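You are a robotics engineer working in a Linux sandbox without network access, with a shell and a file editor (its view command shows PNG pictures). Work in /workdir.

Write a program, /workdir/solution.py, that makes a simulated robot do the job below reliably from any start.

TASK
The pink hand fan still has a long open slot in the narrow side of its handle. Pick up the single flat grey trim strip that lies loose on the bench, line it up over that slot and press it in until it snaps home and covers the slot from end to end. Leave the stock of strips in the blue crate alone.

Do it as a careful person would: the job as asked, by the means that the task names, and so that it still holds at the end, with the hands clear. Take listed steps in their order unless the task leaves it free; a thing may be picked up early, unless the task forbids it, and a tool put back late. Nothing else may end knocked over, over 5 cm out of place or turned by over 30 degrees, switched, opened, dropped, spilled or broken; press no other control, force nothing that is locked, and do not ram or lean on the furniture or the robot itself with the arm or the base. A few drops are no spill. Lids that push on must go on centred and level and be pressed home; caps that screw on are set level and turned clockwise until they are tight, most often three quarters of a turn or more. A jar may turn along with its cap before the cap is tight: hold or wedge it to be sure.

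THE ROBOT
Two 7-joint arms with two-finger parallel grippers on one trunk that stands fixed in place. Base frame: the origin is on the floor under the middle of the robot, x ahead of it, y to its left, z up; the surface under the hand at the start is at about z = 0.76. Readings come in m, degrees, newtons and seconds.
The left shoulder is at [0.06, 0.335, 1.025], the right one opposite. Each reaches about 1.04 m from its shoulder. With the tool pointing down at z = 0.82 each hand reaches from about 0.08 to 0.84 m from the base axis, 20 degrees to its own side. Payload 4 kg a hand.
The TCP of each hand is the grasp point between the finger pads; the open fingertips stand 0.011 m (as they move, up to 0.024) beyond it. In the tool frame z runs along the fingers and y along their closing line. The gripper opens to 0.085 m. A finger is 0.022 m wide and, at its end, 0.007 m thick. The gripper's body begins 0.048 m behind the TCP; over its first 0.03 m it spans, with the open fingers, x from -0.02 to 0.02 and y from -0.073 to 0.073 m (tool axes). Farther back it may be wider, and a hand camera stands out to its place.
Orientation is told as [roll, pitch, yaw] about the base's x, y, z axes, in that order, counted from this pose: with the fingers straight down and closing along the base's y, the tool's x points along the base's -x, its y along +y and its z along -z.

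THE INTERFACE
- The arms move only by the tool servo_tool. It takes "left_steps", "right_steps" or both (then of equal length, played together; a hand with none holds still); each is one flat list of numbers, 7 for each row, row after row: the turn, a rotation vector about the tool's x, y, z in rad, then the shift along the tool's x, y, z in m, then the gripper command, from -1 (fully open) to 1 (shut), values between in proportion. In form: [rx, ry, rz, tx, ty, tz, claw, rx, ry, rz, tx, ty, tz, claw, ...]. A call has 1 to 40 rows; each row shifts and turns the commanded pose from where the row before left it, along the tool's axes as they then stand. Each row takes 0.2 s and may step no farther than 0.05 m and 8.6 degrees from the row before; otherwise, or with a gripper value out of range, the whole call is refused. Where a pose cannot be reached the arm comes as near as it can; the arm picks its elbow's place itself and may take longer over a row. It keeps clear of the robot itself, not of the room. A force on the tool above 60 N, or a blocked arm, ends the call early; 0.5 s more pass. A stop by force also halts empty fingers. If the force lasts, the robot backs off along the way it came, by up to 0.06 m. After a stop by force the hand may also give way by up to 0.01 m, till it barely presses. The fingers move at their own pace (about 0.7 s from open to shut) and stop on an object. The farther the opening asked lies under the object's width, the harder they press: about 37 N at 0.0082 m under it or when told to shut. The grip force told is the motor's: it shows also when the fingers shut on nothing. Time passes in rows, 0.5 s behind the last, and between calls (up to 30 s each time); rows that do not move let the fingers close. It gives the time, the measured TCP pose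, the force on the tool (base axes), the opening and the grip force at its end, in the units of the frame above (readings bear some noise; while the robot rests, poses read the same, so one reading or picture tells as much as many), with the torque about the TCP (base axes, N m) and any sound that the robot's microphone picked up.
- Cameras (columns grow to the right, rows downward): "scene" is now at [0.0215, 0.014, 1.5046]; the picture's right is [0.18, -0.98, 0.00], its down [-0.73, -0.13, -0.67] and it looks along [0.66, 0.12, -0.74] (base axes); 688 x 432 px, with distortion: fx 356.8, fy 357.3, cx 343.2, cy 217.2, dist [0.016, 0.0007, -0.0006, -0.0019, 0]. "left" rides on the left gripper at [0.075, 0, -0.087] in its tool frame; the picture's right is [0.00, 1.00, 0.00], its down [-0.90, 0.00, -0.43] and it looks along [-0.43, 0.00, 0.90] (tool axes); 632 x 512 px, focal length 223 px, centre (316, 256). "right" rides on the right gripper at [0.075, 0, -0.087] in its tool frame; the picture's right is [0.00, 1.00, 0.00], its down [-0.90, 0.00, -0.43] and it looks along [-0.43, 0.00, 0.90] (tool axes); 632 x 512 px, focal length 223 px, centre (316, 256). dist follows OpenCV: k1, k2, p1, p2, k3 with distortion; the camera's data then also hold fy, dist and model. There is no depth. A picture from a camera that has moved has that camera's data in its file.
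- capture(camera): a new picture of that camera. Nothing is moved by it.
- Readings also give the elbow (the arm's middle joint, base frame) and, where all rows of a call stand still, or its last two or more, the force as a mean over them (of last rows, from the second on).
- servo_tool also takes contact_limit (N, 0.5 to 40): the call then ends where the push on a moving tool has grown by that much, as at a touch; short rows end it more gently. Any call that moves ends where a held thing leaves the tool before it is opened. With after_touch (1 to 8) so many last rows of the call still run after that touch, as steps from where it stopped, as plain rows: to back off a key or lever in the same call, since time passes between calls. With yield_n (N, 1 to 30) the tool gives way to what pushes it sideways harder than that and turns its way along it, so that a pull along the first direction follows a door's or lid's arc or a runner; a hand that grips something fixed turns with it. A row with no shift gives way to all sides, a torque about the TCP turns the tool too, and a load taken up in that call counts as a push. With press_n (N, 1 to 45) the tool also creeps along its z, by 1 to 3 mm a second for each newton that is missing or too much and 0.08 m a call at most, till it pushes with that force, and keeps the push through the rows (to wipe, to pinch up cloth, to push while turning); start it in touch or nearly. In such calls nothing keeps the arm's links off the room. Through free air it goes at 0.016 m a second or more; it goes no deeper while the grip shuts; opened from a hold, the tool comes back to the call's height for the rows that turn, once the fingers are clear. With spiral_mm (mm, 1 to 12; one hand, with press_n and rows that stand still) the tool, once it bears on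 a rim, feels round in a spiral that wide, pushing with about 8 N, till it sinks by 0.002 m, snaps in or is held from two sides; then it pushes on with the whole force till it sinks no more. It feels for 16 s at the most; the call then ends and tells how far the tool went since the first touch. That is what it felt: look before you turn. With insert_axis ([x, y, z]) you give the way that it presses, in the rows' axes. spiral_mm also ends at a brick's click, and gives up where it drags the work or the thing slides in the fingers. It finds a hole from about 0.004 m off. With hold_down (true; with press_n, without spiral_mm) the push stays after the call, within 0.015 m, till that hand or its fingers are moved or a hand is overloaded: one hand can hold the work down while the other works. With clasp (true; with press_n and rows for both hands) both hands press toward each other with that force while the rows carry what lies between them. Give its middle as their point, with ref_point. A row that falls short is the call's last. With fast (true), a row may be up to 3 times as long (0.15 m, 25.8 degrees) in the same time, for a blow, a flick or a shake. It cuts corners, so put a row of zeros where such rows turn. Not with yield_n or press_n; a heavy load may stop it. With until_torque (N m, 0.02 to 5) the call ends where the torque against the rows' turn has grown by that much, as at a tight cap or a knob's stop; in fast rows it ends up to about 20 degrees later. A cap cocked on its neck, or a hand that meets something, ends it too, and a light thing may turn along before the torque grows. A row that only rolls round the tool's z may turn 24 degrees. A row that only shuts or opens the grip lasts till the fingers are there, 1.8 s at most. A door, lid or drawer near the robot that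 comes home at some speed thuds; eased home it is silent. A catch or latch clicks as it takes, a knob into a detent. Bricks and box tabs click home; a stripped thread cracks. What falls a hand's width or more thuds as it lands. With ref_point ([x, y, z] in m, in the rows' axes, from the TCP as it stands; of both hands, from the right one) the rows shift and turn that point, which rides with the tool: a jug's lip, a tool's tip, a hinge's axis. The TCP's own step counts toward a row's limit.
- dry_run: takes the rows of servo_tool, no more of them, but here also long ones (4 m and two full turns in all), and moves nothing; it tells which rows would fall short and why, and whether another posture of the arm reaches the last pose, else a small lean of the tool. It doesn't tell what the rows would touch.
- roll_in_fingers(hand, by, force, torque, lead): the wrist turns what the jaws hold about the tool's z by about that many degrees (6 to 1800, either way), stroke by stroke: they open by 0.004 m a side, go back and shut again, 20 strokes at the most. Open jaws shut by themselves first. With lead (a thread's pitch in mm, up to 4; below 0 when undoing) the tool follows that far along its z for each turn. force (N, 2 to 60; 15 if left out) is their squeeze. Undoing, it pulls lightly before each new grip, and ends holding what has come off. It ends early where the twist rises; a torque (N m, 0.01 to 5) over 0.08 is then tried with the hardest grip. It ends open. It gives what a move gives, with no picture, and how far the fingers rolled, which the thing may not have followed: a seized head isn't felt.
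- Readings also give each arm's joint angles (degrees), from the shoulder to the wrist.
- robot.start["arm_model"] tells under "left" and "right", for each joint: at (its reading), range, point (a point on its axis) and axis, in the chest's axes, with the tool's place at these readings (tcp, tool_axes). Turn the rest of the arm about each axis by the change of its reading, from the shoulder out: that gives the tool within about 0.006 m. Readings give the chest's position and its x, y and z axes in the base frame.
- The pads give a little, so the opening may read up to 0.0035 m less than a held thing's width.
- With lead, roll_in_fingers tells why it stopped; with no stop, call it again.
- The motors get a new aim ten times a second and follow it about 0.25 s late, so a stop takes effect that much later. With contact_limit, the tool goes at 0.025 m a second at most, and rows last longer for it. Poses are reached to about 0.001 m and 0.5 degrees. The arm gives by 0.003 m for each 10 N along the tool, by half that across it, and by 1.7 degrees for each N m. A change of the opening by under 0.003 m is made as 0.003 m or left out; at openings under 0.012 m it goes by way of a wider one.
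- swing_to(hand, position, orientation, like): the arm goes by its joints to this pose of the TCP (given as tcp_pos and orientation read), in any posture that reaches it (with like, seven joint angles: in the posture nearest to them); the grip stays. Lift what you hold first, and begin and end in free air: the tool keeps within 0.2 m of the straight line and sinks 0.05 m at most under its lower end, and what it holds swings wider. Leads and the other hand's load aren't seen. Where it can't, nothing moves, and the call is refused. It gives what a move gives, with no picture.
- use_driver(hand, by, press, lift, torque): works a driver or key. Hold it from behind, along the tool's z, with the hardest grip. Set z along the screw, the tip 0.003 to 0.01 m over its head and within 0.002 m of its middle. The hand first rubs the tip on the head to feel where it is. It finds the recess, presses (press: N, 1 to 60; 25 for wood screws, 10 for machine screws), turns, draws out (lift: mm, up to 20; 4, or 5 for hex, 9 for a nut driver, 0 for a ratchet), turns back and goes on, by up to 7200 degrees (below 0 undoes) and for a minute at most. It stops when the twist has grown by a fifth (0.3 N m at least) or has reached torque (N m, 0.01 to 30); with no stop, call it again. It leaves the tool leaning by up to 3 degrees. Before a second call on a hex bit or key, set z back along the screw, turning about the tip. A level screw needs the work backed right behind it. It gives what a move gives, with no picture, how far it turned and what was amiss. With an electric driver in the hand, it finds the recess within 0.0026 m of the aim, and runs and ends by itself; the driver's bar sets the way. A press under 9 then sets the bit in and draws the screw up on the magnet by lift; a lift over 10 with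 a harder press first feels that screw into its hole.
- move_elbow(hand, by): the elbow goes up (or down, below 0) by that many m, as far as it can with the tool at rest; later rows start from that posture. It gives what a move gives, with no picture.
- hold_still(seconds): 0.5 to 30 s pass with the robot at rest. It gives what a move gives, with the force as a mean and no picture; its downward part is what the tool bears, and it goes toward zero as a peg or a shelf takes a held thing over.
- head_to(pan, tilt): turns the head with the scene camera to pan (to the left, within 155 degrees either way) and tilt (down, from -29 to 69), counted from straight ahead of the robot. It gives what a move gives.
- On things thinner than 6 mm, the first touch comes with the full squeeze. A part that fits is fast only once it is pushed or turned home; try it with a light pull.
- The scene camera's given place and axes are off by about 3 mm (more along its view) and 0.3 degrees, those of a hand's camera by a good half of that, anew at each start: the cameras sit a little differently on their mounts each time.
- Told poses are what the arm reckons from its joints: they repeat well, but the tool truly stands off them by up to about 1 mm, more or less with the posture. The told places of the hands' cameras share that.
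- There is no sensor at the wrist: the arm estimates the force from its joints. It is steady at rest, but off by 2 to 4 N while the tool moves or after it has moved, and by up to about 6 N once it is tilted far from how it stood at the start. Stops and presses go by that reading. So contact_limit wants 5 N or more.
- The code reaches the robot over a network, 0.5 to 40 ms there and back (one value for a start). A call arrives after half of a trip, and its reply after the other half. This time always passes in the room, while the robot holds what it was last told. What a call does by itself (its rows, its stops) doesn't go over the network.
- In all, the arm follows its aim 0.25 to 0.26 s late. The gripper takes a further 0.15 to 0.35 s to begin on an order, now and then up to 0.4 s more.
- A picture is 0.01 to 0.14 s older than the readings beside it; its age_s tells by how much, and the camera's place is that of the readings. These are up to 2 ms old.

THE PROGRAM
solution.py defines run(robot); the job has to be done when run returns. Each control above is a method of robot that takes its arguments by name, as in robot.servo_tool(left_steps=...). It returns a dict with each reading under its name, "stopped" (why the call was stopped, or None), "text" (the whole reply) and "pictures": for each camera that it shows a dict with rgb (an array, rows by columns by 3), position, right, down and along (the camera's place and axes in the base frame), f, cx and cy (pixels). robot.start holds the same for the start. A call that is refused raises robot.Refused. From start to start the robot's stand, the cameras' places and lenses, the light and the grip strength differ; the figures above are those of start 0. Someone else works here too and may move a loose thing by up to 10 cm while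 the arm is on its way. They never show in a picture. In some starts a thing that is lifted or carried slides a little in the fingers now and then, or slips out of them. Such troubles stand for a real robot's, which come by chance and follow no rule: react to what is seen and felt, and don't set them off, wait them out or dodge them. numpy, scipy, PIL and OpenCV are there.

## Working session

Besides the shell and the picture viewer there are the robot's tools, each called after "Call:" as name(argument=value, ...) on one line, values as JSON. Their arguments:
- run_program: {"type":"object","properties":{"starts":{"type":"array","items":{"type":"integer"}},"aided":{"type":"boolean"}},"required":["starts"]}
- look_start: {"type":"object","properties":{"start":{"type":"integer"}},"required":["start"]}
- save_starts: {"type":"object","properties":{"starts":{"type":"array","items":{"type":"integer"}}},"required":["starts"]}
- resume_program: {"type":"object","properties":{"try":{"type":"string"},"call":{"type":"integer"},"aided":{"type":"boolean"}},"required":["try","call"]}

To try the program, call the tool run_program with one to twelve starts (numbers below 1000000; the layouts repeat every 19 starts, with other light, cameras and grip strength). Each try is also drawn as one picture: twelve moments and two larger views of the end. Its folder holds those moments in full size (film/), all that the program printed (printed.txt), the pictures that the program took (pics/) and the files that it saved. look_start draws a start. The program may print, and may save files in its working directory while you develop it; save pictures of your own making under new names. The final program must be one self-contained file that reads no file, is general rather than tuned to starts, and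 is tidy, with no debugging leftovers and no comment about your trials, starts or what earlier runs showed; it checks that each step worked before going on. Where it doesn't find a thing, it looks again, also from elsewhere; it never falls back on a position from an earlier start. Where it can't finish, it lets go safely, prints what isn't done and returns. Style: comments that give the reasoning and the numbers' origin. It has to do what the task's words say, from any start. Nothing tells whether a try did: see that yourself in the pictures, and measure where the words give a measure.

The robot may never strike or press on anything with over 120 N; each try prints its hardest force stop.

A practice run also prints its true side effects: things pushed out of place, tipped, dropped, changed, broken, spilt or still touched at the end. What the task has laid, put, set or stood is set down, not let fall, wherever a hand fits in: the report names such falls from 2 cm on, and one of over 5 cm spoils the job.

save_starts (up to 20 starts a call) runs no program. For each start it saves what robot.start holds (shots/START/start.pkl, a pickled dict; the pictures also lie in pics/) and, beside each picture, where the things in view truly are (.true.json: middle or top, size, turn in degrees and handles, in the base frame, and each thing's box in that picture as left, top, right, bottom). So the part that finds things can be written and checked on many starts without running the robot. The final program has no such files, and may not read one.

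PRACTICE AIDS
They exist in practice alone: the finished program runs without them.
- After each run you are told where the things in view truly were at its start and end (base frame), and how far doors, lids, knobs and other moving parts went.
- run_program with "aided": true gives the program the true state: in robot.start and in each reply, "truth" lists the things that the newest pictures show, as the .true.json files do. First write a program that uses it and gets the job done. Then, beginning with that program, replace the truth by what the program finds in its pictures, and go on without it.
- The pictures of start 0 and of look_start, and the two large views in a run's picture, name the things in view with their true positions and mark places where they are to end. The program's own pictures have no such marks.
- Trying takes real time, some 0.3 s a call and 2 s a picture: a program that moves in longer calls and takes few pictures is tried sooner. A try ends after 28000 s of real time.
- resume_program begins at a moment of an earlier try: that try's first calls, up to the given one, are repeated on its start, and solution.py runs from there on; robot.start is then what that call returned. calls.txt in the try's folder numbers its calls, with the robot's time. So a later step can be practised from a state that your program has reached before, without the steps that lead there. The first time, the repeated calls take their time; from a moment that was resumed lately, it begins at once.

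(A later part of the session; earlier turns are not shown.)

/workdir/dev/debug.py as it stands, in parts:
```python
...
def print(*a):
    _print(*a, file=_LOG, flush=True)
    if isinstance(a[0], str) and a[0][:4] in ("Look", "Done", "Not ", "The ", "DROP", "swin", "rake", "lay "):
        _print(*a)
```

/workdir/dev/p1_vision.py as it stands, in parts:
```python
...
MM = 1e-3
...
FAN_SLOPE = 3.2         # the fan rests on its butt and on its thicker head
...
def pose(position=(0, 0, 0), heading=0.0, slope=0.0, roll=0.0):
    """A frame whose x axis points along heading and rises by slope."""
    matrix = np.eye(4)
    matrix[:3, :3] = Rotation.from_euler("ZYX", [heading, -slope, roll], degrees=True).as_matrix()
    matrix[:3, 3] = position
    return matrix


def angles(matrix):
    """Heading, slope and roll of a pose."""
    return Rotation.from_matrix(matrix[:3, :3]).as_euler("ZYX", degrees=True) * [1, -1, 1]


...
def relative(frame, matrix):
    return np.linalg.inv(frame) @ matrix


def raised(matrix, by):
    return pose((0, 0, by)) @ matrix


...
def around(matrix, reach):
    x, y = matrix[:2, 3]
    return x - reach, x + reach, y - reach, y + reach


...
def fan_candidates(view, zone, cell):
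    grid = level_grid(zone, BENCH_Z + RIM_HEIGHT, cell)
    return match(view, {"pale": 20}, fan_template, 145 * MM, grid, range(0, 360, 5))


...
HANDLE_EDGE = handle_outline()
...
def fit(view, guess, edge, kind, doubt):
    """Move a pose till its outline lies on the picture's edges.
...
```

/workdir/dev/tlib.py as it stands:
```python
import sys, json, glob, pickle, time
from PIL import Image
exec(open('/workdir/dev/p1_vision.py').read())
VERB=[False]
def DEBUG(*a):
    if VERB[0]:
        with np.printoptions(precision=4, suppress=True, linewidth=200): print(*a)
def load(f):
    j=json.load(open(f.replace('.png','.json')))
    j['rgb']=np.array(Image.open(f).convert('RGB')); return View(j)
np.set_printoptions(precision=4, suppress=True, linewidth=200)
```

```bash
cd /workdir && sed -n '/^DROP/,$p' runs/028_start10/log.txt | cut -c1-210; echo; echo ======; sed -n '/^DROP/,$p' runs/028_start12/log.txt | cut -c1-210 | head -150
```

```text
DROP [-11.8   2.1   8.    8.5  -1.2]
Looking again: dropped on purpose
  unwind [ -7.9   6.1   5.8  98.2  -0.6  75.9 114. ] [-16.3   5.8  -3.1  99.1   0.2  74.9 113.3]
    joints None None
 [26] picture | TRUE d fan [0.713, -0.079, 0.783] -18.0 3 [0.76, 0.806] | TRUE strip [0.691, -0.069, 0.803] -10.0 3 [0.799, 0.807]
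  fan? 0.84 [ 0.7029 -0.0726  0.8024] -19.999999999999993
    fit 120 red 0.45 [-7.93  1.3  13.11 -0.43  0.01 -0.    0.86]
    fit 152 grey 0.88 [ 2.58 -0.81 -3.32  2.12  0.01 -0.    0.2 ]
    joints None None
 [28] picture | TRUE d fan [0.713, -0.079, 0.783] -18.0 3 [0.76, 0.806] | TRUE strip [0.691, -0.069, 0.803] -10.0 3 [0.799, 0.807]
  flat? 0.63 [ 0.6928 -0.0708  0.762 ] 172.0
    fit 132 grey 0.67 [-0.36  0.88  6.87 -2.29  0.    0.    0.48]
    cutout [-2.  5.]
  flat? 0.56 [ 0.7798 -0.2643  0.762 ] 4.0
    fit 132 grey 0.51 [-5.29  8.15  8.02 -1.14  0.12 -0.03  0.91]
    cutout [0. 0.]
  flat? 0.43 [ 0.8308 -0.0858  0.762 ] 160.0
    fit 132 grey 0.52 [ -7.21  -0.14 -12.26   3.88   0.25   0.02   0.4 ]
    cutout [1. 0.]
  on fan? 0.86 [ 0.6942 -0.0683  0.8012] 171.0
    fit 132 bluish 0.86 [ 0.34  0.41  0.23 -0.65 -0.08 -0.02  0.5 ]
    cutout [ 0. 95.]
found on the fan [ 0.6938 -0.0686  0.8008] [-9.619   3.2284 -0.5579] slot [ 0.7052 -0.0743  0.7992] [-17.872    3.2035  -0.1201]
hold left [ 0. 32. -0.]
    joints None None
 [30] picture | TRUE d fan [0.713, -0.079, 0.783] -18.0 3 [0.76, 0.806] | TRUE strip [0.691, -0.069, 0.803] -10.0 3 [0.799, 0.807]
  fan? 0.82 [ 0.7032 -0.0723  0.8024] -19.999999999999993
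    fit 120 red 0.39 [-6.34  0.76  4.8  -0.42 -0.    0.    0.07]
  fan? 0.57 [ 0.8912 -0.1283  0.8024] 165.0
    fit 120 red 0.49 [ 4.3  -2.51  3.    6.93 -0.04  0.02  1.05]
  on fan? 0.85 [ 0.6932 -0.0673  0.8012] 171.0
    fit 132 bluish 0.85 [-0.18  0.4   0.19 -0.76 -0.02 -0.01  0.4 ]
    cutout [ 1. 95.]
    joints None None
 [33] picture | TRUE d fan [0.713, -0.079, 0.783] -18.0 3 [0.76, 0.806] | TRUE strip [0.691, -0.069, 0.803] -10.0 3 [0.799, 0.807]
  fan? 0.78 [ 0.7012 -0.0703  0.8024] -19.999999999999993
    fit 120 red 0.45 [-5.2  -1.66 17.48  0.75 -0.01 -0.    0.29]
  fan? 0.56 [ 0.8912 -0.1283  0.8024] 165.0
    fit 120 red 0.41 [ 5.54 -1.8   7.9   6.65 -0.03  0.02  1.1 ]
  on fan? 0.79 [ 0.6942 -0.0683  0.8012] 171.0
    fit 132 bluish 0.8 [ 1.08 -0.26  0.32 -0.7  -0.04  0.    0.59]
    cutout [-1. 92.]
    ring 0.081
  landed [0.64 0.03 0.8 ] -0.01
  landed [-0.44  0.78 -0.11] -0.01
  landed [-0.7  -0.49 -0.  ] -0.01
  landed [-0.03  0.43  0.5 ] -0.01
  landed [-0.51  0.56 -0.21] -0.01
  landed [-0.   -0.38 -0.1 ] -0.01
  pinched 0.0025 37.3 bench 0.7597003763126462
Looking again: the fingers missed the strip
  unwind [  3.4   5.5  19.   99.2  -2.   75.8 115.8] [-16.3   5.8  -3.1  99.1   0.2  74.9 113.3]
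  HEARD thud 78.4
    joints None None
 [44] picture | TRUE d fan [0.713, -0.071, 0.783] -21.0 3 [0.76, 0.806]
  fan? 0.87 [ 0.7032 -0.0663  0.8024] -19.999999999999993
    fit 120 red 0.99 [ 0.16 -0.12 -2.38 -0.52  0.01  0.   -0.02]
    joints None None
 [46] picture | TRUE d fan [0.713, -0.071, 0.783] -21.0 3 [0.76, 0.806]
  flat? 0.62 [ 0.7803 -0.2665  0.762 ] 8.0
    fit 132 grey 0.54 [ 0.41  2.9   0.55 -5.14 -0.01 -0.05  0.73]
    cutout [0. 1.]
  flat? 0.42 [ 0.8298 -0.082   0.762 ] 160.0
    fit 132 grey 0.44 [-6.28 -0.6  -9.94  2.41  0.17  0.02 -0.1 ]
    cutout [ 1. -1.]
  flat? 0.38 [0.6948 0.062  0.762 ] 119.99999999999999
  on fan? 0.38 [ 0.7804 -0.0655  0.802 ] 165.0
    joints None None
 [48] picture | TRUE d fan [0.713, -0.071, 0.783] -21.0 3 [0.76, 0.806]
  flat? 0.45 [ 0.7503 -0.091   0.762 ] 152.0
    fit 132 grey 0.54 [ 1.39  1.23 -4.16  6.21  0.03  0.01 -0.29]
    cutout [-4.  5.]
  flat? 0.38 [ 0.8928 -0.1375  0.762 ] 0.0
  flat? 0.37 [ 0.8268 -0.097   0.762 ] 152.0
  on fan? 0.38 [ 0.7794 -0.0645  0.802 ] 159.0
    joints None None
 [50] picture | TRUE d fan [0.713, -0.071, 0.783] -21.0 3 [0.76, 0.806]
  flat? 0.46 [ 0.7608 -0.082   0.762 ] 168.0
    fit 132 grey 0.57 [-1.93 -0.09 -5.51 -4.74 -0.03  0.03 -1.67]
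    cutout [-0. -0.]
  flat? 0.39 [ 0.7113 -0.0685  0.762 ] 160.0
  flat? 0.38 [ 0.8388 -0.067   0.762 ] 164.0
  on fan? 0.45 [ 0.8024 -0.0665  0.802 ] 0.0
  unsettled? 0.43 (array([ 0.7458, -0.082 ,  0.7812]), np.float64(168.0))
    joints None None
 [54] picture | TRUE d fan [0.713, -0.071, 0.783] -21.0 3 [0.76, 0.806] | TRUE strip [0.416, 0.38, 0.767] -92.0 90 [0.76, 0.774]
Looking again: the left arm fell short
  unwind [-71.5  36.6 -97.4  97.1  35.9  88.7  71.4] [-16.3   5.8  -3.1  99.1   0.2  74.9 113.3]
  unwound [-18.4   5.9  -5.3  98.9   0.3  75.  113. ] 122.1 None
    joints None None
 [59] picture | TRUE d fan [0.713, -0.071, 0.783] -21.0 3 [0.76, 0.806]
  fan? 0.87 [ 0.7034 -0.0665  0.8024] -19.999999999999993
    fit 120 red 0.98 [-0.01 -0.06 -1.78  0.62  0.01 -0.   -0.06]

======
DROP [ 4.2 -5.   7.8 -1.4 -3.9]
Looking again: dropped on purpose
  unwind [-33.2   7.3 -22.8  97.5   3.1  75.8 109.9] [-25.7   6.3 -13.9  98.7   1.6  75.1 111.5]
    joints None None
 [26] picture | TRUE d fan [0.813, -0.079, 0.783] -18.0 3 [0.76, 0.806] | TRUE strip [0.807, -0.078, 0.804] -19.0 3 [0.8, 0.808]
  fan? 0.86 [ 0.8011 -0.0703  0.8024] -19.999999999999993
    fit 120 red 0.44 [-8.3   1.86 13.49  0.56  0.02  0.    0.38]
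    fit 152 grey 0.97 [ 4.35 -1.08 -5.15  1.97  0.02 -0.    0.21]
    joints None None
 [28] picture | TRUE d fan [0.813, -0.079, 0.783] -18.0 3 [0.76, 0.806] | TRUE strip [0.807, -0.078, 0.804] -19.0 3 [0.8, 0.808]
  flat? 0.56 [ 0.8097 -0.0804  0.762 ] 160.0
    fit 132 grey 0.37 [ 2.31 -1.08  3.61  1.41 -0.    0.    1.22]
    cutout [-0. -3.]
  flat? 0.51 [ 0.8832 -0.2784  0.762 ] 0.0
    fit 132 grey 0.32 [ 1.28 -1.91 -2.39 -3.25 -0.06 -0.05  0.72]
    cutout [33. -4.]
  flat? 0.44 [ 0.9282 -0.0819  0.762 ] 160.0
    fit 132 grey 0.38 [ -8.59  -1.87 -17.46   4.45   0.3    0.03   0.15]
    cutout [-5.  1.]
  on fan? 0.88 [ 0.8111 -0.0769  0.7995] 162.0
    fit 132 bluish 0.98 [ 1.48 -0.35  0.24 -1.28 -0.01  0.01  0.36]
    cutout [ 0. 92.]
found on the fan [ 0.8097 -0.0761  0.8001] [-19.2741   3.2267  -0.0538] slot [ 0.8051 -0.0729  0.7975] [-18.0317   3.218   -0.1104]
hold left [-0. 32.  0.]
    joints None None
 [30] picture | TRUE d fan [0.813, -0.079, 0.783] -18.0 3 [0.76, 0.806] | TRUE strip [0.807, -0.078, 0.804] -19.0 3 [0.8, 0.808]
  fan? 0.83 [ 0.8031 -0.0709  0.8024] -19.999999999999993
    fit 120 red 0.39 [-5.69  0.57  5.37 -0.67 -0.    0.    0.07]
  fan? 0.59 [ 0.9911 -0.1289  0.8024] 165.0
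    fit 120 red 0.5 [ 6.49 -3.05  4.96  6.62 -0.06  0.02  1.15]
  on fan? 0.89 [ 0.8101 -0.0759  0.7995] 162.0
    fit 132 bluish 0.98 [ 0.87  0.13 -0.55 -1.11 -0.02  0.03  0.39]
    cutout [ 0. 88.]
    joints None None
 [33] picture | TRUE d fan [0.813, -0.079, 0.783] -18.0 3 [0.76, 0.806] | TRUE strip [0.807, -0.078, 0.804] -19.0 3 [0.8, 0.808]
  fan? 0.78 [ 0.8011 -0.0709  0.8024] -19.999999999999993
    fit 120 red 0.22 [ 0.97 -0.76  2.28 -2.57 -0.   -0.    0.3 ]
  fan? 0.57 [ 0.9891 -0.1289  0.8024] 165.0
    fit 120 red 0.49 [10.55 -4.38  7.54  6.43 -0.09  0.03  1.17]
  on fan? 0.79 [ 0.8101 -0.0769  0.7995] 162.0
    fit 132 bluish 0.91 [ 1.34 -0.34 -0.38 -1.23  0.18  0.05  0.42]
    cutout [-1. 92.]
    ring 0.061
  landed [ 0.07 -0.3   0.42] -0.13
  stopped: stopped in row 3 (left hand): the held thing left the tool; the commanded pose is now the measured o [ 0.809  -0.0757  0.811 ]
Looking again: stopped in row 3 (left hand): the held thing left the tool; the commanded pose is now the measured one
  unwind [-28.6   6.7 -17.4  98.1   2.2  75.6 110.4] [-25.7   6.3 -13.9  98.7   1.6  75.1 111.5]
    joints None None
 [39] picture | TRUE d fan [0.813, -0.077, 0.783] -17.0 3 [0.76, 0.806] | TRUE strip [0.809, -0.075, 0.803] -17.0 5 [0.798, 0.808]
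  fan? 0.83 [ 0.8011 -0.0669  0.8024] -19.999999999999993
    fit 120 red 0.44 [-8.17  1.28 11.47  0.24  0.02 -0.    0.41]
    fit 152 grey 0.97 [ 4.73 -2.14 -5.83  2.85  0.01  0.    0.17]
    joints None None
 [41] picture | TRUE d fan [0.813, -0.077, 0.783] -17.0 3 [0.76, 0.806] | TRUE strip [0.809, -0.075, 0.803] -17.0 5 [0.798, 0.808]
  flat? 0.51 [ 0.813  -0.0746  0.762 ] 164.0
    fit 132 grey 0.05 [-1.08 -1.74 -1.98  0.35  0.01 -0.   -0.11]
    cutout [1. 3.]
  flat? 0.49 [ 0.882  -0.2756  0.762 ] 0.0
    fit 132 grey 0.25 [  5.68 -11.16  -8.38   0.42  -0.19  -0.11   0.88]
    cutout [41. 57.]
  flat? 0.45 [ 0.9285 -0.0791  0.762 ] 160.0
    fit 132 grey 0.41 [ -7.38  -1.18 -16.06   4.6    0.26   0.03   0.03]
    cutout [-2.  0.]
  on fan? 0.89 [ 0.8121 -0.0726  0.7988] 162.0
    fit 132 bluish 0.98 [ 0.34  0.27 -0.02  0.54 -0.02 -0.02  0.3 ]
    cutout [ 1. 94.]
found on the fan [ 0.8116 -0.0728  0.7992] [-17.4539   3.231   -0.1171] slot [ 0.8051 -0.0706  0.7968] [-17.145    3.2087  -0.1583]
hold left [ 0. 32. -0.]
    joints None None
 [43] picture | TRUE d fan [0.813, -0.077, 0.783] -17.0 3 [0.76, 0.806] | TRUE strip [0.809, -0.075, 0.803] -17.0 5 [0.798, 0.808]
  fan? 0.82 [ 0.8031 -0.0686  0.8024] -19.999999999999993
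    fit 120 red 0.37 [-4.64 -0.71  5.22 -0.8  -0.01 -0.    0.08]
  fan? 0.58 [ 0.9911 -0.1266  0.8024] 165.0
    fit 120 red 0.48 [ 6.58 -3.21  5.4   6.06 -0.06  0.02  1.14]
  on fan? 0.9 [ 0.8121 -0.0726  0.7988] 162.0
    fit 132 bluish 0.96 [ 0.54  0.1  -1.06  0.83 -0.05 -0.01  0.2 ]
    cutout [ 1. 95.]
    joints None None
 [46] picture | TRUE d fan [0.813, -0.077, 0.783] -17.0 3 [0.76, 0.806] | TRUE strip [0.809, -0.075, 0.803] -17.0 5 [0.798, 0.808]
  fan? 0.77 [ 0.8011 -0.0686  0.8024] -19.999999999999993
    fit 120 red 0.49 [-1.9  -1.85 20.46  0.23 -0.   -0.01  0.03]
  fan? 0.57 [ 0.9891 -0.1266  0.8024] 165.0
    fit 120 red 0.49 [10.75 -4.26  7.55  6.99 -0.09  0.03  1.14]
  on fan? 0.81 [ 0.8121 -0.0736  0.7988] 162.0
    fit 132 bluish 0.99 [ 1.2  -0.18 -1.37  0.79  0.04 -0.05  0.51]
    cutout [ 0. 81.]
    ring 0.059
  landed [-0.34 -0.45  0.15] -0.26
  landed [ 0.68 -0.07  0.05] -0.26
  landed [ 0.28 -0.27 -0.05] 0.34
  landed [-0.63  0.25 -0.15] -0.16
  landed [ 0.04 -0.08 -0.14] -0.16
  stopped: stopped in row 1 (left hand): the held thing left the tool; the commanded pose is now the measured o [ 0.8102 -0.074   0.8053]
  stopped: stopped in row 3 (left hand): the held thing left the tool; the commanded pose is now the measured o [ 0.8105 -0.0736  0.8136]
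Looking again: stopped in row 3 (left hand): the held thing left the tool; the commanded pose is now the measured one
  unwind [-25.5   6.5 -13.6  98.2   1.5  75.4 111.5] [-25.7   6.3 -13.9  98.7   1.6  75.1 111.5]
    joints None None
 [56] picture | TRUE d fan [0.814, -0.074, 0.783] -17.0 3 [0.76, 0.806] | TRUE strip [0.809, -0.072, 0.804] 5.0 3 [0.8, 0.808]
  fan? 0.82 [ 0.8011 -0.0646  0.8024] -19.999999999999993
    fit 120 red 0.57 [ 0.97 -0.3  -5.14  0.15 -0.01  0.   -0.06]
    fit 152 grey 0.77 [ 5.66 -1.65 -5.19  2.58  0.    0.    0.2 ]
    joints None None
 [58] picture | TRUE d fan [0.814, -0.074, 0.783] -17.0 3 [0.76, 0.806] | TRUE strip [0.809, -0.072, 0.804] 5.0 3 [0.8, 0.808]
  flat? 0.67 [ 0.8113 -0.0741  0.762 ] 4.0
    fit 132 grey 0.73 [ 1.81  0.59 -0.85  1.   -0.01 -0.01  1.52]
    cutout [2. 0.]
  flat? 0.47 [ 0.8803 -0.2736  0.762 ] 0.0
    fit 132 grey 0.14 [ 6.39  6.18  2.54  4.79  0.03 -0.01  0.18]
    cutout [15. 75.]
  flat? 0.46 [ 0.9298 -0.0771  0.762 ] 160.0
    fit 132 grey 0.43 [-10.84  -1.5  -19.9    4.33   0.35   0.01   0.05]
    cutout [-1. -2.]
  on fan? 0.87 [ 0.8121 -0.0692  0.7995] 6.000000000000001
    fit 132 bluish 0.92 [-0.26 -0.07 -0.09 -0.78 -0.05  0.01  0.64]
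    cutout [124.   1.]
found on the fan [ 0.8118 -0.0693  0.7998] [ 5.2874  2.8489 -1.3569] slot [ 0.8061 -0.0682  0.7975] [-17.4199   3.2013  -0.1422]
hold left [ 0. 38. -0.]
    joints None None
 [60] picture | TRUE d fan [0.814, -0.074, 0.783] -17.0 3 [0.76, 0.806] | TRUE strip [0.809, -0.072, 0.804] 5.0 3 [0.8, 0.808]
  fan? 0.81 [ 0.8021 -0.0642  0.8024] -19.999999999999993
    fit 120 red 0.57 [-1.09  0.28 -4.44  1.23 -0.   -0.   -0.19]
  fan? 0.58 [ 0.9901 -0.1242  0.8024] 165.0
    fit 120 red 0.49 [ 6.62 -2.88  5.22  6.77 -0.06  0.02  1.13]
  on fan? 0.86 [ 0.8111 -0.0682  0.7995] 6.000000000000001
    fit 132 bluish 0.9 [-0.37 -0.34 -0.09 -0.87 -0.01 -0.    0.47]
    cutout [96.  0.]
    joints None None
 [63] picture | TRUE d fan [0.814, -0.074, 0.783] -17.0 3 [0.76, 0.806] | TRUE strip [0.809, -0.072, 0.804] 5.0 3 [0.8, 0.808]
  fan? 0.73 [ 0.8001 -0.0702  0.8024] -14.999999999999998
    fit 120 red 0.21 [ 2.77  0.15  0.55  1.27 -0.    0.    0.04]
  fan? 0.58 [ 0.9261 -0.0062  0.8024] -109.99999999999997
    fit 120 red 0.12 [-3.85 -1.83  0.97  4.47  0.01  0.    0.16]
  on fan? 0.82 [ 0.8111 -0.0692  0.7995] 6.000000000000001
    fit 132 bluish 0.87 [-0.66 -0.02 -0.05 -0.86 -0.   -0.01  0.48]
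    cutout [138.  -1.]
    ring 0.058
  landed [0.43 0.58 0.29] 0.07
  landed [ 0.26 -0.75  0.48] -0.13
  landed [-0.76 -0.02  0.08] -0.03
  landed [ 0.1  -0.42  0.18] -0.03
  landed [ 0.16 -0.64  0.28] 0.07
  landed [ 0.   -0.27  0.18] 0.07
  pinched 0.0144 35.5 bench 0.7596297249761604
DROP [ -8.2  -4.8   7.5 -16.5  -1.8]
Looking again: dropped on purpose
  unwind [-38.9   7.6 -28.7  98.2   3.6  75.2 109.5] [-25.7   6.3 -13.9  98.7   1.6  75.1 111.5]
    joints None None
 [78] picture | TRUE d fan [0.814, -0.074, 0.783] -17.0 3 [0.76, 0.806] | TRUE strip [0.793, -0.071, 0.803] -34.0 3 [0.8, 0.807]
  fan? 0.84 [ 0.8021 -0.0662  0.8024] -19.999999999999993
    fit 120 red 0.51 [-3.14 -0.52  5.38  1.26  0.01  0.   -0.28]
```

```bash
cd /workdir && sed -n '/^DROP/,$p' runs/028_start12/log.txt | cut -c1-180 | sed -n 150,175p; echo =====; grep -v joints runs/028_start5/log.txt | sed -n '/^rake/,/fan has been/p' | cut -c1-200; echo ====; grep -v joints runs/028_start1/log.txt | grep -v "flat?\|fan?\|^    " | sed -n '/-33.5/,/^swing/p' | cut -c1-200; grep -h "unwind\|unwound" runs/028_*/log.txt
```

```text
    fit 120 red 0.51 [-3.14 -0.52  5.38  1.26  0.01  0.   -0.28]
    fit 152 grey 0.71 [-3.83  0.06 12.67  2.55  0.04  0.   -1.01]
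    joints None None
 [80] picture | TRUE d fan [0.814, -0.074, 0.783] -17.0 3 [0.76, 0.806] | TRUE strip [0.793, -0.071, 0.803] -34.0 3 [0.8, 0.807]
  fan? 0.77 [ 0.8021 -0.0642  0.8024] -19.999999999999993
    fit 120 red 0.43 [ 1.98  3.19 12.99  1.46  0.01  0.    0.  ]
    fit 152 grey 0.72 [ 1.44  1.02  3.19  2.5   0.01  0.01 -0.81]
    joints None None
 [82] picture | TRUE d fan [0.814, -0.074, 0.783] -17.0 3 [0.76, 0.806] | TRUE strip [0.793, -0.071, 0.803] -34.0 3 [0.8, 0.807]
  fan? 0.8 [ 0.8021 -0.0702  0.8024] -14.999999999999998
    fit 120 red 0.37 [ 1.34 -1.92  3.36 -1.12  0.01 -0.01 -0.26]
    fit 152 grey 0.36 [ 4.26  1.71 -7.98 -2.14 -0.03  0.01  1.22]
    joints None None
 [86] picture | TRUE d fan [0.814, -0.074, 0.783] -17.0 3 [0.76, 0.806]
    joints None None
 [88] picture | TRUE d fan [0.814, -0.074, 0.783] -17.0 3 [0.76, 0.806] | TRUE strip [0.793, -0.071, 0.803] -34.0 3 [0.8, 0.807]
  fan? 0.84 [ 0.801  -0.066   0.8024] -19.999999999999993
    fit 120 red 0.34 [-6.36  0.74  8.66 -1.68  0.01  0.   -0.4 ]
    fit 152 grey 0.7 [-4.   -0.22 14.51  2.58  0.05  0.   -1.08]
    joints None None
 [90] picture | TRUE d fan [0.814, -0.074, 0.783] -17.0 3 [0.76, 0.806] | TRUE strip [0.793, -0.071, 0.803] -34.0 3 [0.8, 0.807]
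  fan? 0.78 [ 0.803  -0.064   0.8024] -19.999999999999993
    fit 120 red 0.38 [5.54 0.43 2.78 1.46 0.   0.   0.05]
    fit 152 grey 0.72 [-0.72  1.12  6.24  2.48  0.01  0.01 -0.97]
    joints None None
 [92] picture | TRUE d fan [0.814, -0.074, 0.783] -17.0 3 [0.76, 0.806] | TRUE strip [0.793, -0.071, 0.803] -34.0 3 [0.8, 0.807]
=====
rake [ 0.     -0.022  -0.0144] [-16.  32.   0.]
  stopped: stopped in row 27 (left hand): the force on the tool changed by as much as was asked; the commanded  [ 0.757  -0.0762  0.7599]
  stopped: stopped in row 6 (left hand): the force on the tool changed by as much as was asked; the commanded p [ 0.7567 -0.0761  0.7599]
  unwind [-23.9   5.8 -11.8  99.2   1.2  74.8 111.6] [-22.8   6.2 -10.4  98.5   1.   75.3 112.4]
 [56] picture | TRUE d fan [0.782, -0.041, 0.783] -39.0 3 [0.76, 0.806] | TRUE strip [0.742, -0.15, 0.761] -3.0 180 [0.76, 0.762]
  fan? 0.86 [ 0.7736 -0.0326  0.8024] -40.00000000000002
    fit 120 red 1.0 [ 0.23  0.02 -3.03  0.35  0.    0.   -0.08]
 [58] picture | TRUE d fan [0.782, -0.041, 0.783] -39.0 3 [0.76, 0.806] | TRUE strip [0.742, -0.15, 0.761] -3.0 180 [0.76, 0.762]
  flat? 0.83 [ 0.7427 -0.1502  0.762 ] 176.0
    fit 132 grey 1.0 [-0.58  0.05 -1.66  1.58 -0.01  0.02  0.25]
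    cutout [ 0. 91.]
found flat [ 0.7432 -0.1503  0.7603] [-2.4199  0.0092 -0.0157] slot [ 0.775  -0.0349  0.7994] [-38.3989   3.2045  -0.0178]
hold left [-0. 32.  0.]
 [60] picture | TRUE d fan [0.782, -0.041, 0.783] -39.0 3 [0.76, 0.806] | TRUE strip [0.742, -0.15, 0.761] -3.0 180 [0.76, 0.762]
  fan? 0.77 [ 0.773  -0.0369  0.8024] -35.00000000000003
    fit 120 red 0.94 [-4.09  3.68 -6.25 -2.21  0.02  0.01 -0.13]
  flat? 0.81 [ 0.7442 -0.1493  0.762 ] 176.0
    fit 132 grey 1.0 [ 0.89 -0.19 -2.67  1.46  0.03 -0.    0.36]
    cutout [ -1. 111.]
 [63] picture | TRUE d fan [0.782, -0.041, 0.783] -39.0 3 [0.76, 0.806] | TRUE strip [0.742, -0.15, 0.761] -3.0 180 [0.76, 0.762]
  fan? 0.75 [ 0.771  -0.0369  0.8024] -35.00000000000003
    fit 120 red 0.79 [  7.43 -10.9   11.58  -3.37  -0.09  -0.06  -1.46]
Looking again: the fan has been moved
====
  unwind [-33.5   7.1 -23.2  98.2   2.9  75.3 109.5] [-18.4   6.   -5.5  98.7   0.5  75.2 112.6]
 [26] picture | TRUE d fan [0.713, -0.079, 0.783] -18.0 3 [0.76, 0.806] | TRUE strip [0.701, -0.07, 0.804] -47.0 3 [0.8, 0.807]
 [28] picture | TRUE d fan [0.713, -0.079, 0.783] -18.0 3 [0.76, 0.806] | TRUE strip [0.701, -0.07, 0.804] -47.0 3 [0.8, 0.807]
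found on the fan [ 0.703  -0.0712  0.804 ] [-46.9655   2.8673   1.4461] slot [ 0.7038 -0.0763  0.8021] [-17.7768   3.2106  -0.1264]
hold left [-0. 32.  0.]
 [30] picture | TRUE d fan [0.713, -0.079, 0.783] -18.0 3 [0.76, 0.806] | TRUE strip [0.701, -0.07, 0.804] -47.0 3 [0.8, 0.807]
 [33] picture | TRUE d fan [0.713, -0.079, 0.783] -18.0 3 [0.76, 0.806] | TRUE strip [0.701, -0.07, 0.804] -47.0 3 [0.8, 0.807]
  landed [ 0.07 -0.16 -0.24] 0.12
  pinched 0.014 37.9 bench 0.7607177337856805
DROP [-33.5 -10.5   8.3   4.5   5.4]
Looking again: dropped on purpose
  unwind [-11.7   6.    2.   98.7  -0.3  75.6 113.8] [-18.4   6.   -5.5  98.7   0.5  75.2 112.6]
 [43] picture | TRUE d fan [0.713, -0.078, 0.783] -18.0 3 [0.76, 0.806] | TRUE strip [0.667, -0.075, 0.802] -3.0 3 [0.798, 0.806]
 [45] picture | TRUE d fan [0.713, -0.078, 0.783] -18.0 3 [0.76, 0.806] | TRUE strip [0.667, -0.075, 0.802] -3.0 3 [0.798, 0.806]
found on the fan [ 0.6684 -0.0762  0.802 ] [-2.2744  2.9996 -0.9947] slot [ 0.7038 -0.0764  0.802 ] [-17.7547   3.1985  -0.1253]
hold left [-0. 32.  0.]
 [47] picture | TRUE d fan [0.713, -0.078, 0.783] -18.0 3 [0.76, 0.806] | TRUE strip [0.667, -0.075, 0.802] -3.0 3 [0.798, 0.806]
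 [50] picture | TRUE d fan [0.713, -0.078, 0.783] -18.0 3 [0.76, 0.806] | TRUE strip [0.667, -0.075, 0.802] -3.0 3 [0.798, 0.806]
  landed [-0.66  0.15 -0.12] 0.28
  landed [ 0.02  0.57 -0.42] -0.22
  landed [0.13 0.33 0.28] -0.22
  stopped: stopped in row 1 (left hand): the held thing left the tool; the commanded pose is now the measured o [ 0.6689 -0.0756  0.8022]
  pinched 0.0 29.6 bench 0.7607177337856805
Looking again: the fingers missed the strip
  unwind [  5.7   5.6  21.6  99.4  -2.2  75.4 116.3] [-18.4   6.   -5.5  98.7   0.5  75.2 112.6]
 [58] picture | TRUE d fan [0.714, -0.076, 0.783] -16.0 3 [0.76, 0.806] | TRUE strip [0.681, -0.089, 0.761] -18.0 0 [0.76, 0.762]
 [60] picture | TRUE d fan [0.714, -0.076, 0.783] -16.0 3 [0.76, 0.806] | TRUE strip [0.681, -0.089, 0.761] -18.0 0 [0.76, 0.762]
found flat [ 0.6814 -0.0898  0.7654] [-18.1832  -0.0654   0.0221] slot [ 0.7047 -0.0744  0.8024] [-15.6527   3.2033  -0.0314]
hold left None
hold left None
swing -21.0
  unwind [-41.    7.7 -31.7  98.1   4.3  75.4 108.6] [-29.7   6.7 -18.   98.2   1.9  75.4 111.2]
  unwind [-27.6   6.5 -15.9  98.2   1.6  75.7 111.1] [-29.7   6.7 -18.   98.2   1.9  75.4 111.2]
  unwind [-11.9   6.1   1.9  98.9  -0.2  74.8 114.2] [-29.7   6.7 -18.   98.2   1.9  75.4 111.2]
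  unwind [-33.5   7.1 -23.2  98.2   2.9  75.3 109.5] [-18.4   6.   -5.5  98.7   0.5  75.2 112.6]
  unwind [-11.7   6.    2.   98.7  -0.3  75.6 113.8] [-18.4   6.   -5.5  98.7   0.5  75.2 112.6]
  unwind [  5.7   5.6  21.6  99.4  -2.2  75.4 116.3] [-18.4   6.   -5.5  98.7   0.5  75.2 112.6]
  unwind [ -0.3   5.6  15.1  99.7  -1.9  74.9 115.9] [-18.4   6.   -5.5  98.7   0.5  75.2 112.6]
  unwind [ -7.9   6.1   5.8  98.2  -0.6  75.9 114. ] [-16.3   5.8  -3.1  99.1   0.2  74.9 113.3]
  unwind [  3.4   5.5  19.   99.2  -2.   75.8 115.8] [-16.3   5.8  -3.1  99.1   0.2  74.9 113.3]
  unwind [-71.5  36.6 -97.4  97.1  35.9  88.7  71.4] [-16.3   5.8  -3.1  99.1   0.2  74.9 113.3]
  unwound [-18.4   5.9  -5.3  98.9   0.3  75.  113. ] 122.1 None
  unwind [-33.2   7.3 -22.8  97.5   3.1  75.8 109.9] [-25.7   6.3 -13.9  98.7   1.6  75.1 111.5]
  unwind [-28.6   6.7 -17.4  98.1   2.2  75.6 110.4] [-25.7   6.3 -13.9  98.7   1.6  75.1 111.5]
  unwind [-25.5   6.5 -13.6  98.2   1.5  75.4 111.5] [-25.7   6.3 -13.9  98.7   1.6  75.1 111.5]
  unwind [-38.9   7.6 -28.7  98.2   3.6  75.2 109.5] [-25.7   6.3 -13.9  98.7   1.6  75.1 111.5]
  unwind [-17.1   6.2  -3.7  99.    0.1  74.7 113.8] [-24.4   6.3 -12.3  98.8   1.4  75.  111.7]
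  unwind [  4.4   5.7  20.3  99.7  -2.3  74.8 116.2] [-24.4   6.3 -12.3  98.8   1.4  75.  111.7]
  unwound [-21.1   6.   -8.2  99.    0.7  74.9 112.5] 73.9 None
  unwind [-49.6   9.2 -41.9  97.6   6.1  75.6 106.7] [-24.4   6.3 -12.3  98.8   1.4  75.  111.7]
  unwind [-29.5   6.5 -18.5  98.1   2.6  75.7 110.3] [-22.8   6.2 -10.4  98.5   1.   75.3 112.4]
  unwind [-38.8   7.6 -28.9  97.7   3.8  75.7 109. ] [-22.8   6.2 -10.4  98.5   1.   75.3 112.4]
  unwind [-23.9   5.8 -11.8  99.2   1.2  74.8 111.6] [-22.8   6.2 -10.4  98.5   1.   75.3 112.4]
  unwind [ -5.5   5.7   8.6  99.4  -0.8  74.8 114.5] [-22.8   6.2 -10.4  98.5   1.   75.3 112.4]
  unwind [-48.9   8.5 -40.7  98.1   5.6  75.1 107.4] [-22.8   6.2 -10.4  98.5   1.   75.3 112.4]
  unwound [-23.6   6.2 -11.4  98.5   1.2  75.3 112.2] 209.2 None
```

```bash
cd /workdir && cat > dev/t_cov.py <<'E'
exec(open('dev/tlib.py').read())
import re
def logged(d):
    f=d+'/log.txt'
    try: txt=open(f).read().splitlines()
    except: txt=open(d+'/printed.txt').read().splitlines()
    pics=[p for p in sorted(glob.glob(d+'/pics/*.png')) if not p.split('/')[-1].startswith('000')]
    lines=[(i,l) for i,l in enumerate(txt) if '] picture' in l]
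    if len(pics)!=len(lines): return
    for p,(i,l) in zip(pics,lines):
        nxt=[]
        for k in txt[i+1:]:
            if '] picture' in k: break
            nxt.append(k)
        m=re.search(r'd fan \[(.*?)\] (\S+)',l); n=re.search(r'strip \[(.*?)\] (\S+) (\S+)',l)
        yield p,(m and (np.array(eval(m[1])),float(m[2]))),(n and (np.array(eval(n[1])),float(n[2]),float(n[3]))),nxt
if __name__=='__main__':
  for d in sorted(glob.glob('runs/02[68]_start*')):
    for p,fan,st,nxt in logged(d):
        if 'scene' in p or not fan or not any('fit 152' in k for k in nxt) or not any('fan? ' in k and 'on fan' not in k for k in nxt): continue
        v=load(p); true=pose(fan[0],fan[1])@pose((-0.0115,0,0.8024-fan[0][2]),slope=3.2)
        g=fan_candidates(v,around(true,0.25),2*MM)[0][1]@pose(slope=FAN_SLOPE)
        out=[]
        for guess,doubt in ((g,(6,6,3,3,.1,.1)),(raised(g,-2*MM),(6,6,0.7,3,.1,.1))):
            for layer in ('grey','red'):
                s,share=fit(v,guess,HANDLE_EDGE,(layer,-6),doubt); r=relative(true,s)
                out.append('%.2f %5.1f %5.1f %5.1f %4.1f'%(share,*(r[:3,3]*1e3),angles(r)[0]))
        print(p[5:],st and round(st[1]-fan[1]),' | '.join(out))
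E
python3 dev/t_cov.py
```

```text
026_start1/pics/083_left.png 1 0.92   1.7  -0.1  -0.3  0.2 | 0.92   1.7  -0.1  -0.3  0.2 | 0.92   1.9  -0.1  -1.0  0.2 | 0.92   1.9  -0.1  -1.0  0.2
026_start1/pics/104_left.png 6 0.91   2.1  -1.1  -0.1  0.1 | 0.91   2.1  -1.1  -0.1  0.1 | 0.91   2.4  -1.1  -1.0  0.1 | 0.91   2.4  -1.1  -1.0  0.1
026_start2/pics/087_left.png 1 0.93   1.2   2.0  -1.6 -0.1 | 0.92   1.1   2.0  -1.6 -0.1 | 0.93   1.2   2.0  -1.8 -0.1 | 0.92   1.2   2.0  -1.8 -0.1
028_start0/pics/033_left.png -22 0.79  -0.7   1.6  -5.1  0.1 | 0.79  -0.7   1.6  -5.1  0.1 | 0.79  -0.8   1.7  -4.1  0.1 | 0.80  -0.8   1.7  -4.1  0.1
028_start0/pics/058_left.png 16 0.78  -0.7   1.5  -4.9  0.0 | 0.78  -0.7   1.5  -5.0  0.0 | 0.77  -0.8   1.5  -4.1 -0.0 | 0.78  -0.8   1.5  -4.1 -0.0
028_start0/pics/073_left.png 16 0.78  -0.2   1.7  -3.9  0.5 | 0.78  -0.2   1.7  -4.0  0.5 | 0.78  -0.2   1.9  -3.3  0.4 | 0.78  -0.2   1.9  -3.3  0.4
028_start1/pics/033_left.png -29 0.77   1.9  -0.3  -0.4  0.2 | 0.76   1.9  -0.3  -0.4  0.2 | 0.77   2.0  -0.3  -0.9  0.2 | 0.76   2.0  -0.3  -0.9  0.2
028_start1/pics/054_left.png 15 0.84   2.2  -1.3  -0.5  0.2 | 0.83   2.2  -1.3  -0.6  0.2 | 0.84   2.3  -1.3  -0.9  0.2 | 0.84   2.3  -1.3  -1.0  0.2
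028_start10/pics/033_left.png 8 0.88   2.4   2.1  -3.3  0.1 | 0.88   2.4   2.1  -3.3  0.1 | 0.88   2.3   2.1  -2.9  0.1 | 0.88   2.3   2.1  -2.9  0.1
028_start12/pics/033_left.png -1 0.97   1.8   3.4  -5.0 -0.0 | 0.96   1.8   3.4  -5.0 -0.0 | 0.97   1.6   3.4  -4.2 -0.0 | 0.96   1.6   3.4  -4.2 -0.0
028_start12/pics/050_left.png 0 0.97   1.7   3.8  -5.7 -0.1 | 0.96   1.7   3.8  -5.7 -0.1 | 0.97   1.6   3.8  -4.7 -0.2 | 0.96   1.6   3.8  -4.8 -0.1
028_start12/pics/071_left.png 22 0.77   2.0   3.2  -5.0 -0.4 | 0.77   1.9   3.2  -4.9 -0.4 | 0.77   1.8   3.3  -4.1 -0.5 | 0.77   1.8   3.3  -4.1 -0.5
028_start12/pics/098_left.png -17 0.72  -6.0   4.3  12.8 -0.4 | 0.70  -6.0   4.3  12.8 -0.4 | 0.75   1.1   3.5  -2.9 -0.5 | 0.75   0.8   3.5  -2.5 -0.5
028_start12/pics/101_left.png -17 0.72  -1.3   6.8   3.3 -0.5 | 0.72  -1.3   6.8   3.3 -0.5 | 0.78   1.5   4.2  -3.6 -0.5 | 0.78   1.6   4.2  -3.7 -0.5
028_start12/pics/103_left.png -17 0.41   1.7  -0.7  -6.3 -0.4 | 0.49   0.8   0.8  -3.8 -0.4 | 0.30  -0.2  -1.5  -2.3 -0.8 | 0.30  -2.4  -1.7  -1.9 -1.7
028_start12/pics/110_left.png -17 0.70  -7.3   3.9  14.8 -0.4 | 0.69  -7.4   3.9  14.8 -0.4 | 0.76   0.9   3.3  -2.3 -0.4 | 0.77   1.3   3.2  -3.0 -0.4
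028_start12/pics/112_left.png -17 0.72  -2.6   7.5   6.3 -0.5 | 0.72  -2.6   7.5   6.4 -0.5 | 0.78   1.6   4.1  -3.4 -0.5 | 0.78   1.6   4.0  -3.4 -0.5
028_start12/pics/115_left.png -17 0.60   2.9   1.2  -8.5 -0.2 | 0.61   3.4   1.2  -8.8 -0.2 | 0.39  -1.1  -2.8  -1.7 -0.2 | 0.43  -2.5  -2.7  -2.3 -0.0
028_start12/pics/121_left.png -17 0.74  -8.5   4.1  15.7 -0.5 | 0.74  -8.5   4.1  15.6 -0.5 | 0.75   0.7   3.4  -2.9 -0.5 | 0.75   0.8   3.4  -3.1 -0.5
028_start12/pics/123_left.png -17 0.73  -2.9   8.5   7.6 -0.4 | 0.72  -2.9   8.5   7.6 -0.4 | 0.78   1.9   4.6  -3.3 -0.4 | 0.75   1.4   4.9  -2.3 -0.4
028_start12/pics/126_left.png -17 0.53   3.1   1.2  -7.3 -0.2 | 0.59   2.2   0.7  -5.8 -0.3 | 0.34  -0.8  -2.3  -2.2 -0.5 | 0.34  -0.7  -2.3  -2.3 -0.6
028_start12/pics/132_left.png -17 0.73  -8.4   3.8  15.5 -0.4 | 0.72  -8.4   3.8  15.4 -0.4 | 0.74   0.8   3.4  -3.2 -0.4 | 0.76   1.0   3.4  -3.5 -0.4
028_start12/pics/134_left.png -17 0.70  -2.8   7.4   7.0 -0.5 | 0.69  -2.8   7.4   7.0 -0.5 | 0.76   1.5   3.7  -3.1 -0.4 | 0.74   1.5   3.7  -3.1 -0.4
028_start12/pics/137_left.png -17 0.45   4.2   2.0 -10.2 -0.2 | 0.46   4.4   2.1 -10.7 -0.2 | 0.39  -4.6  -2.4  -2.1 -0.7 | 0.47  -0.8  -2.4  -2.4 -1.2
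```

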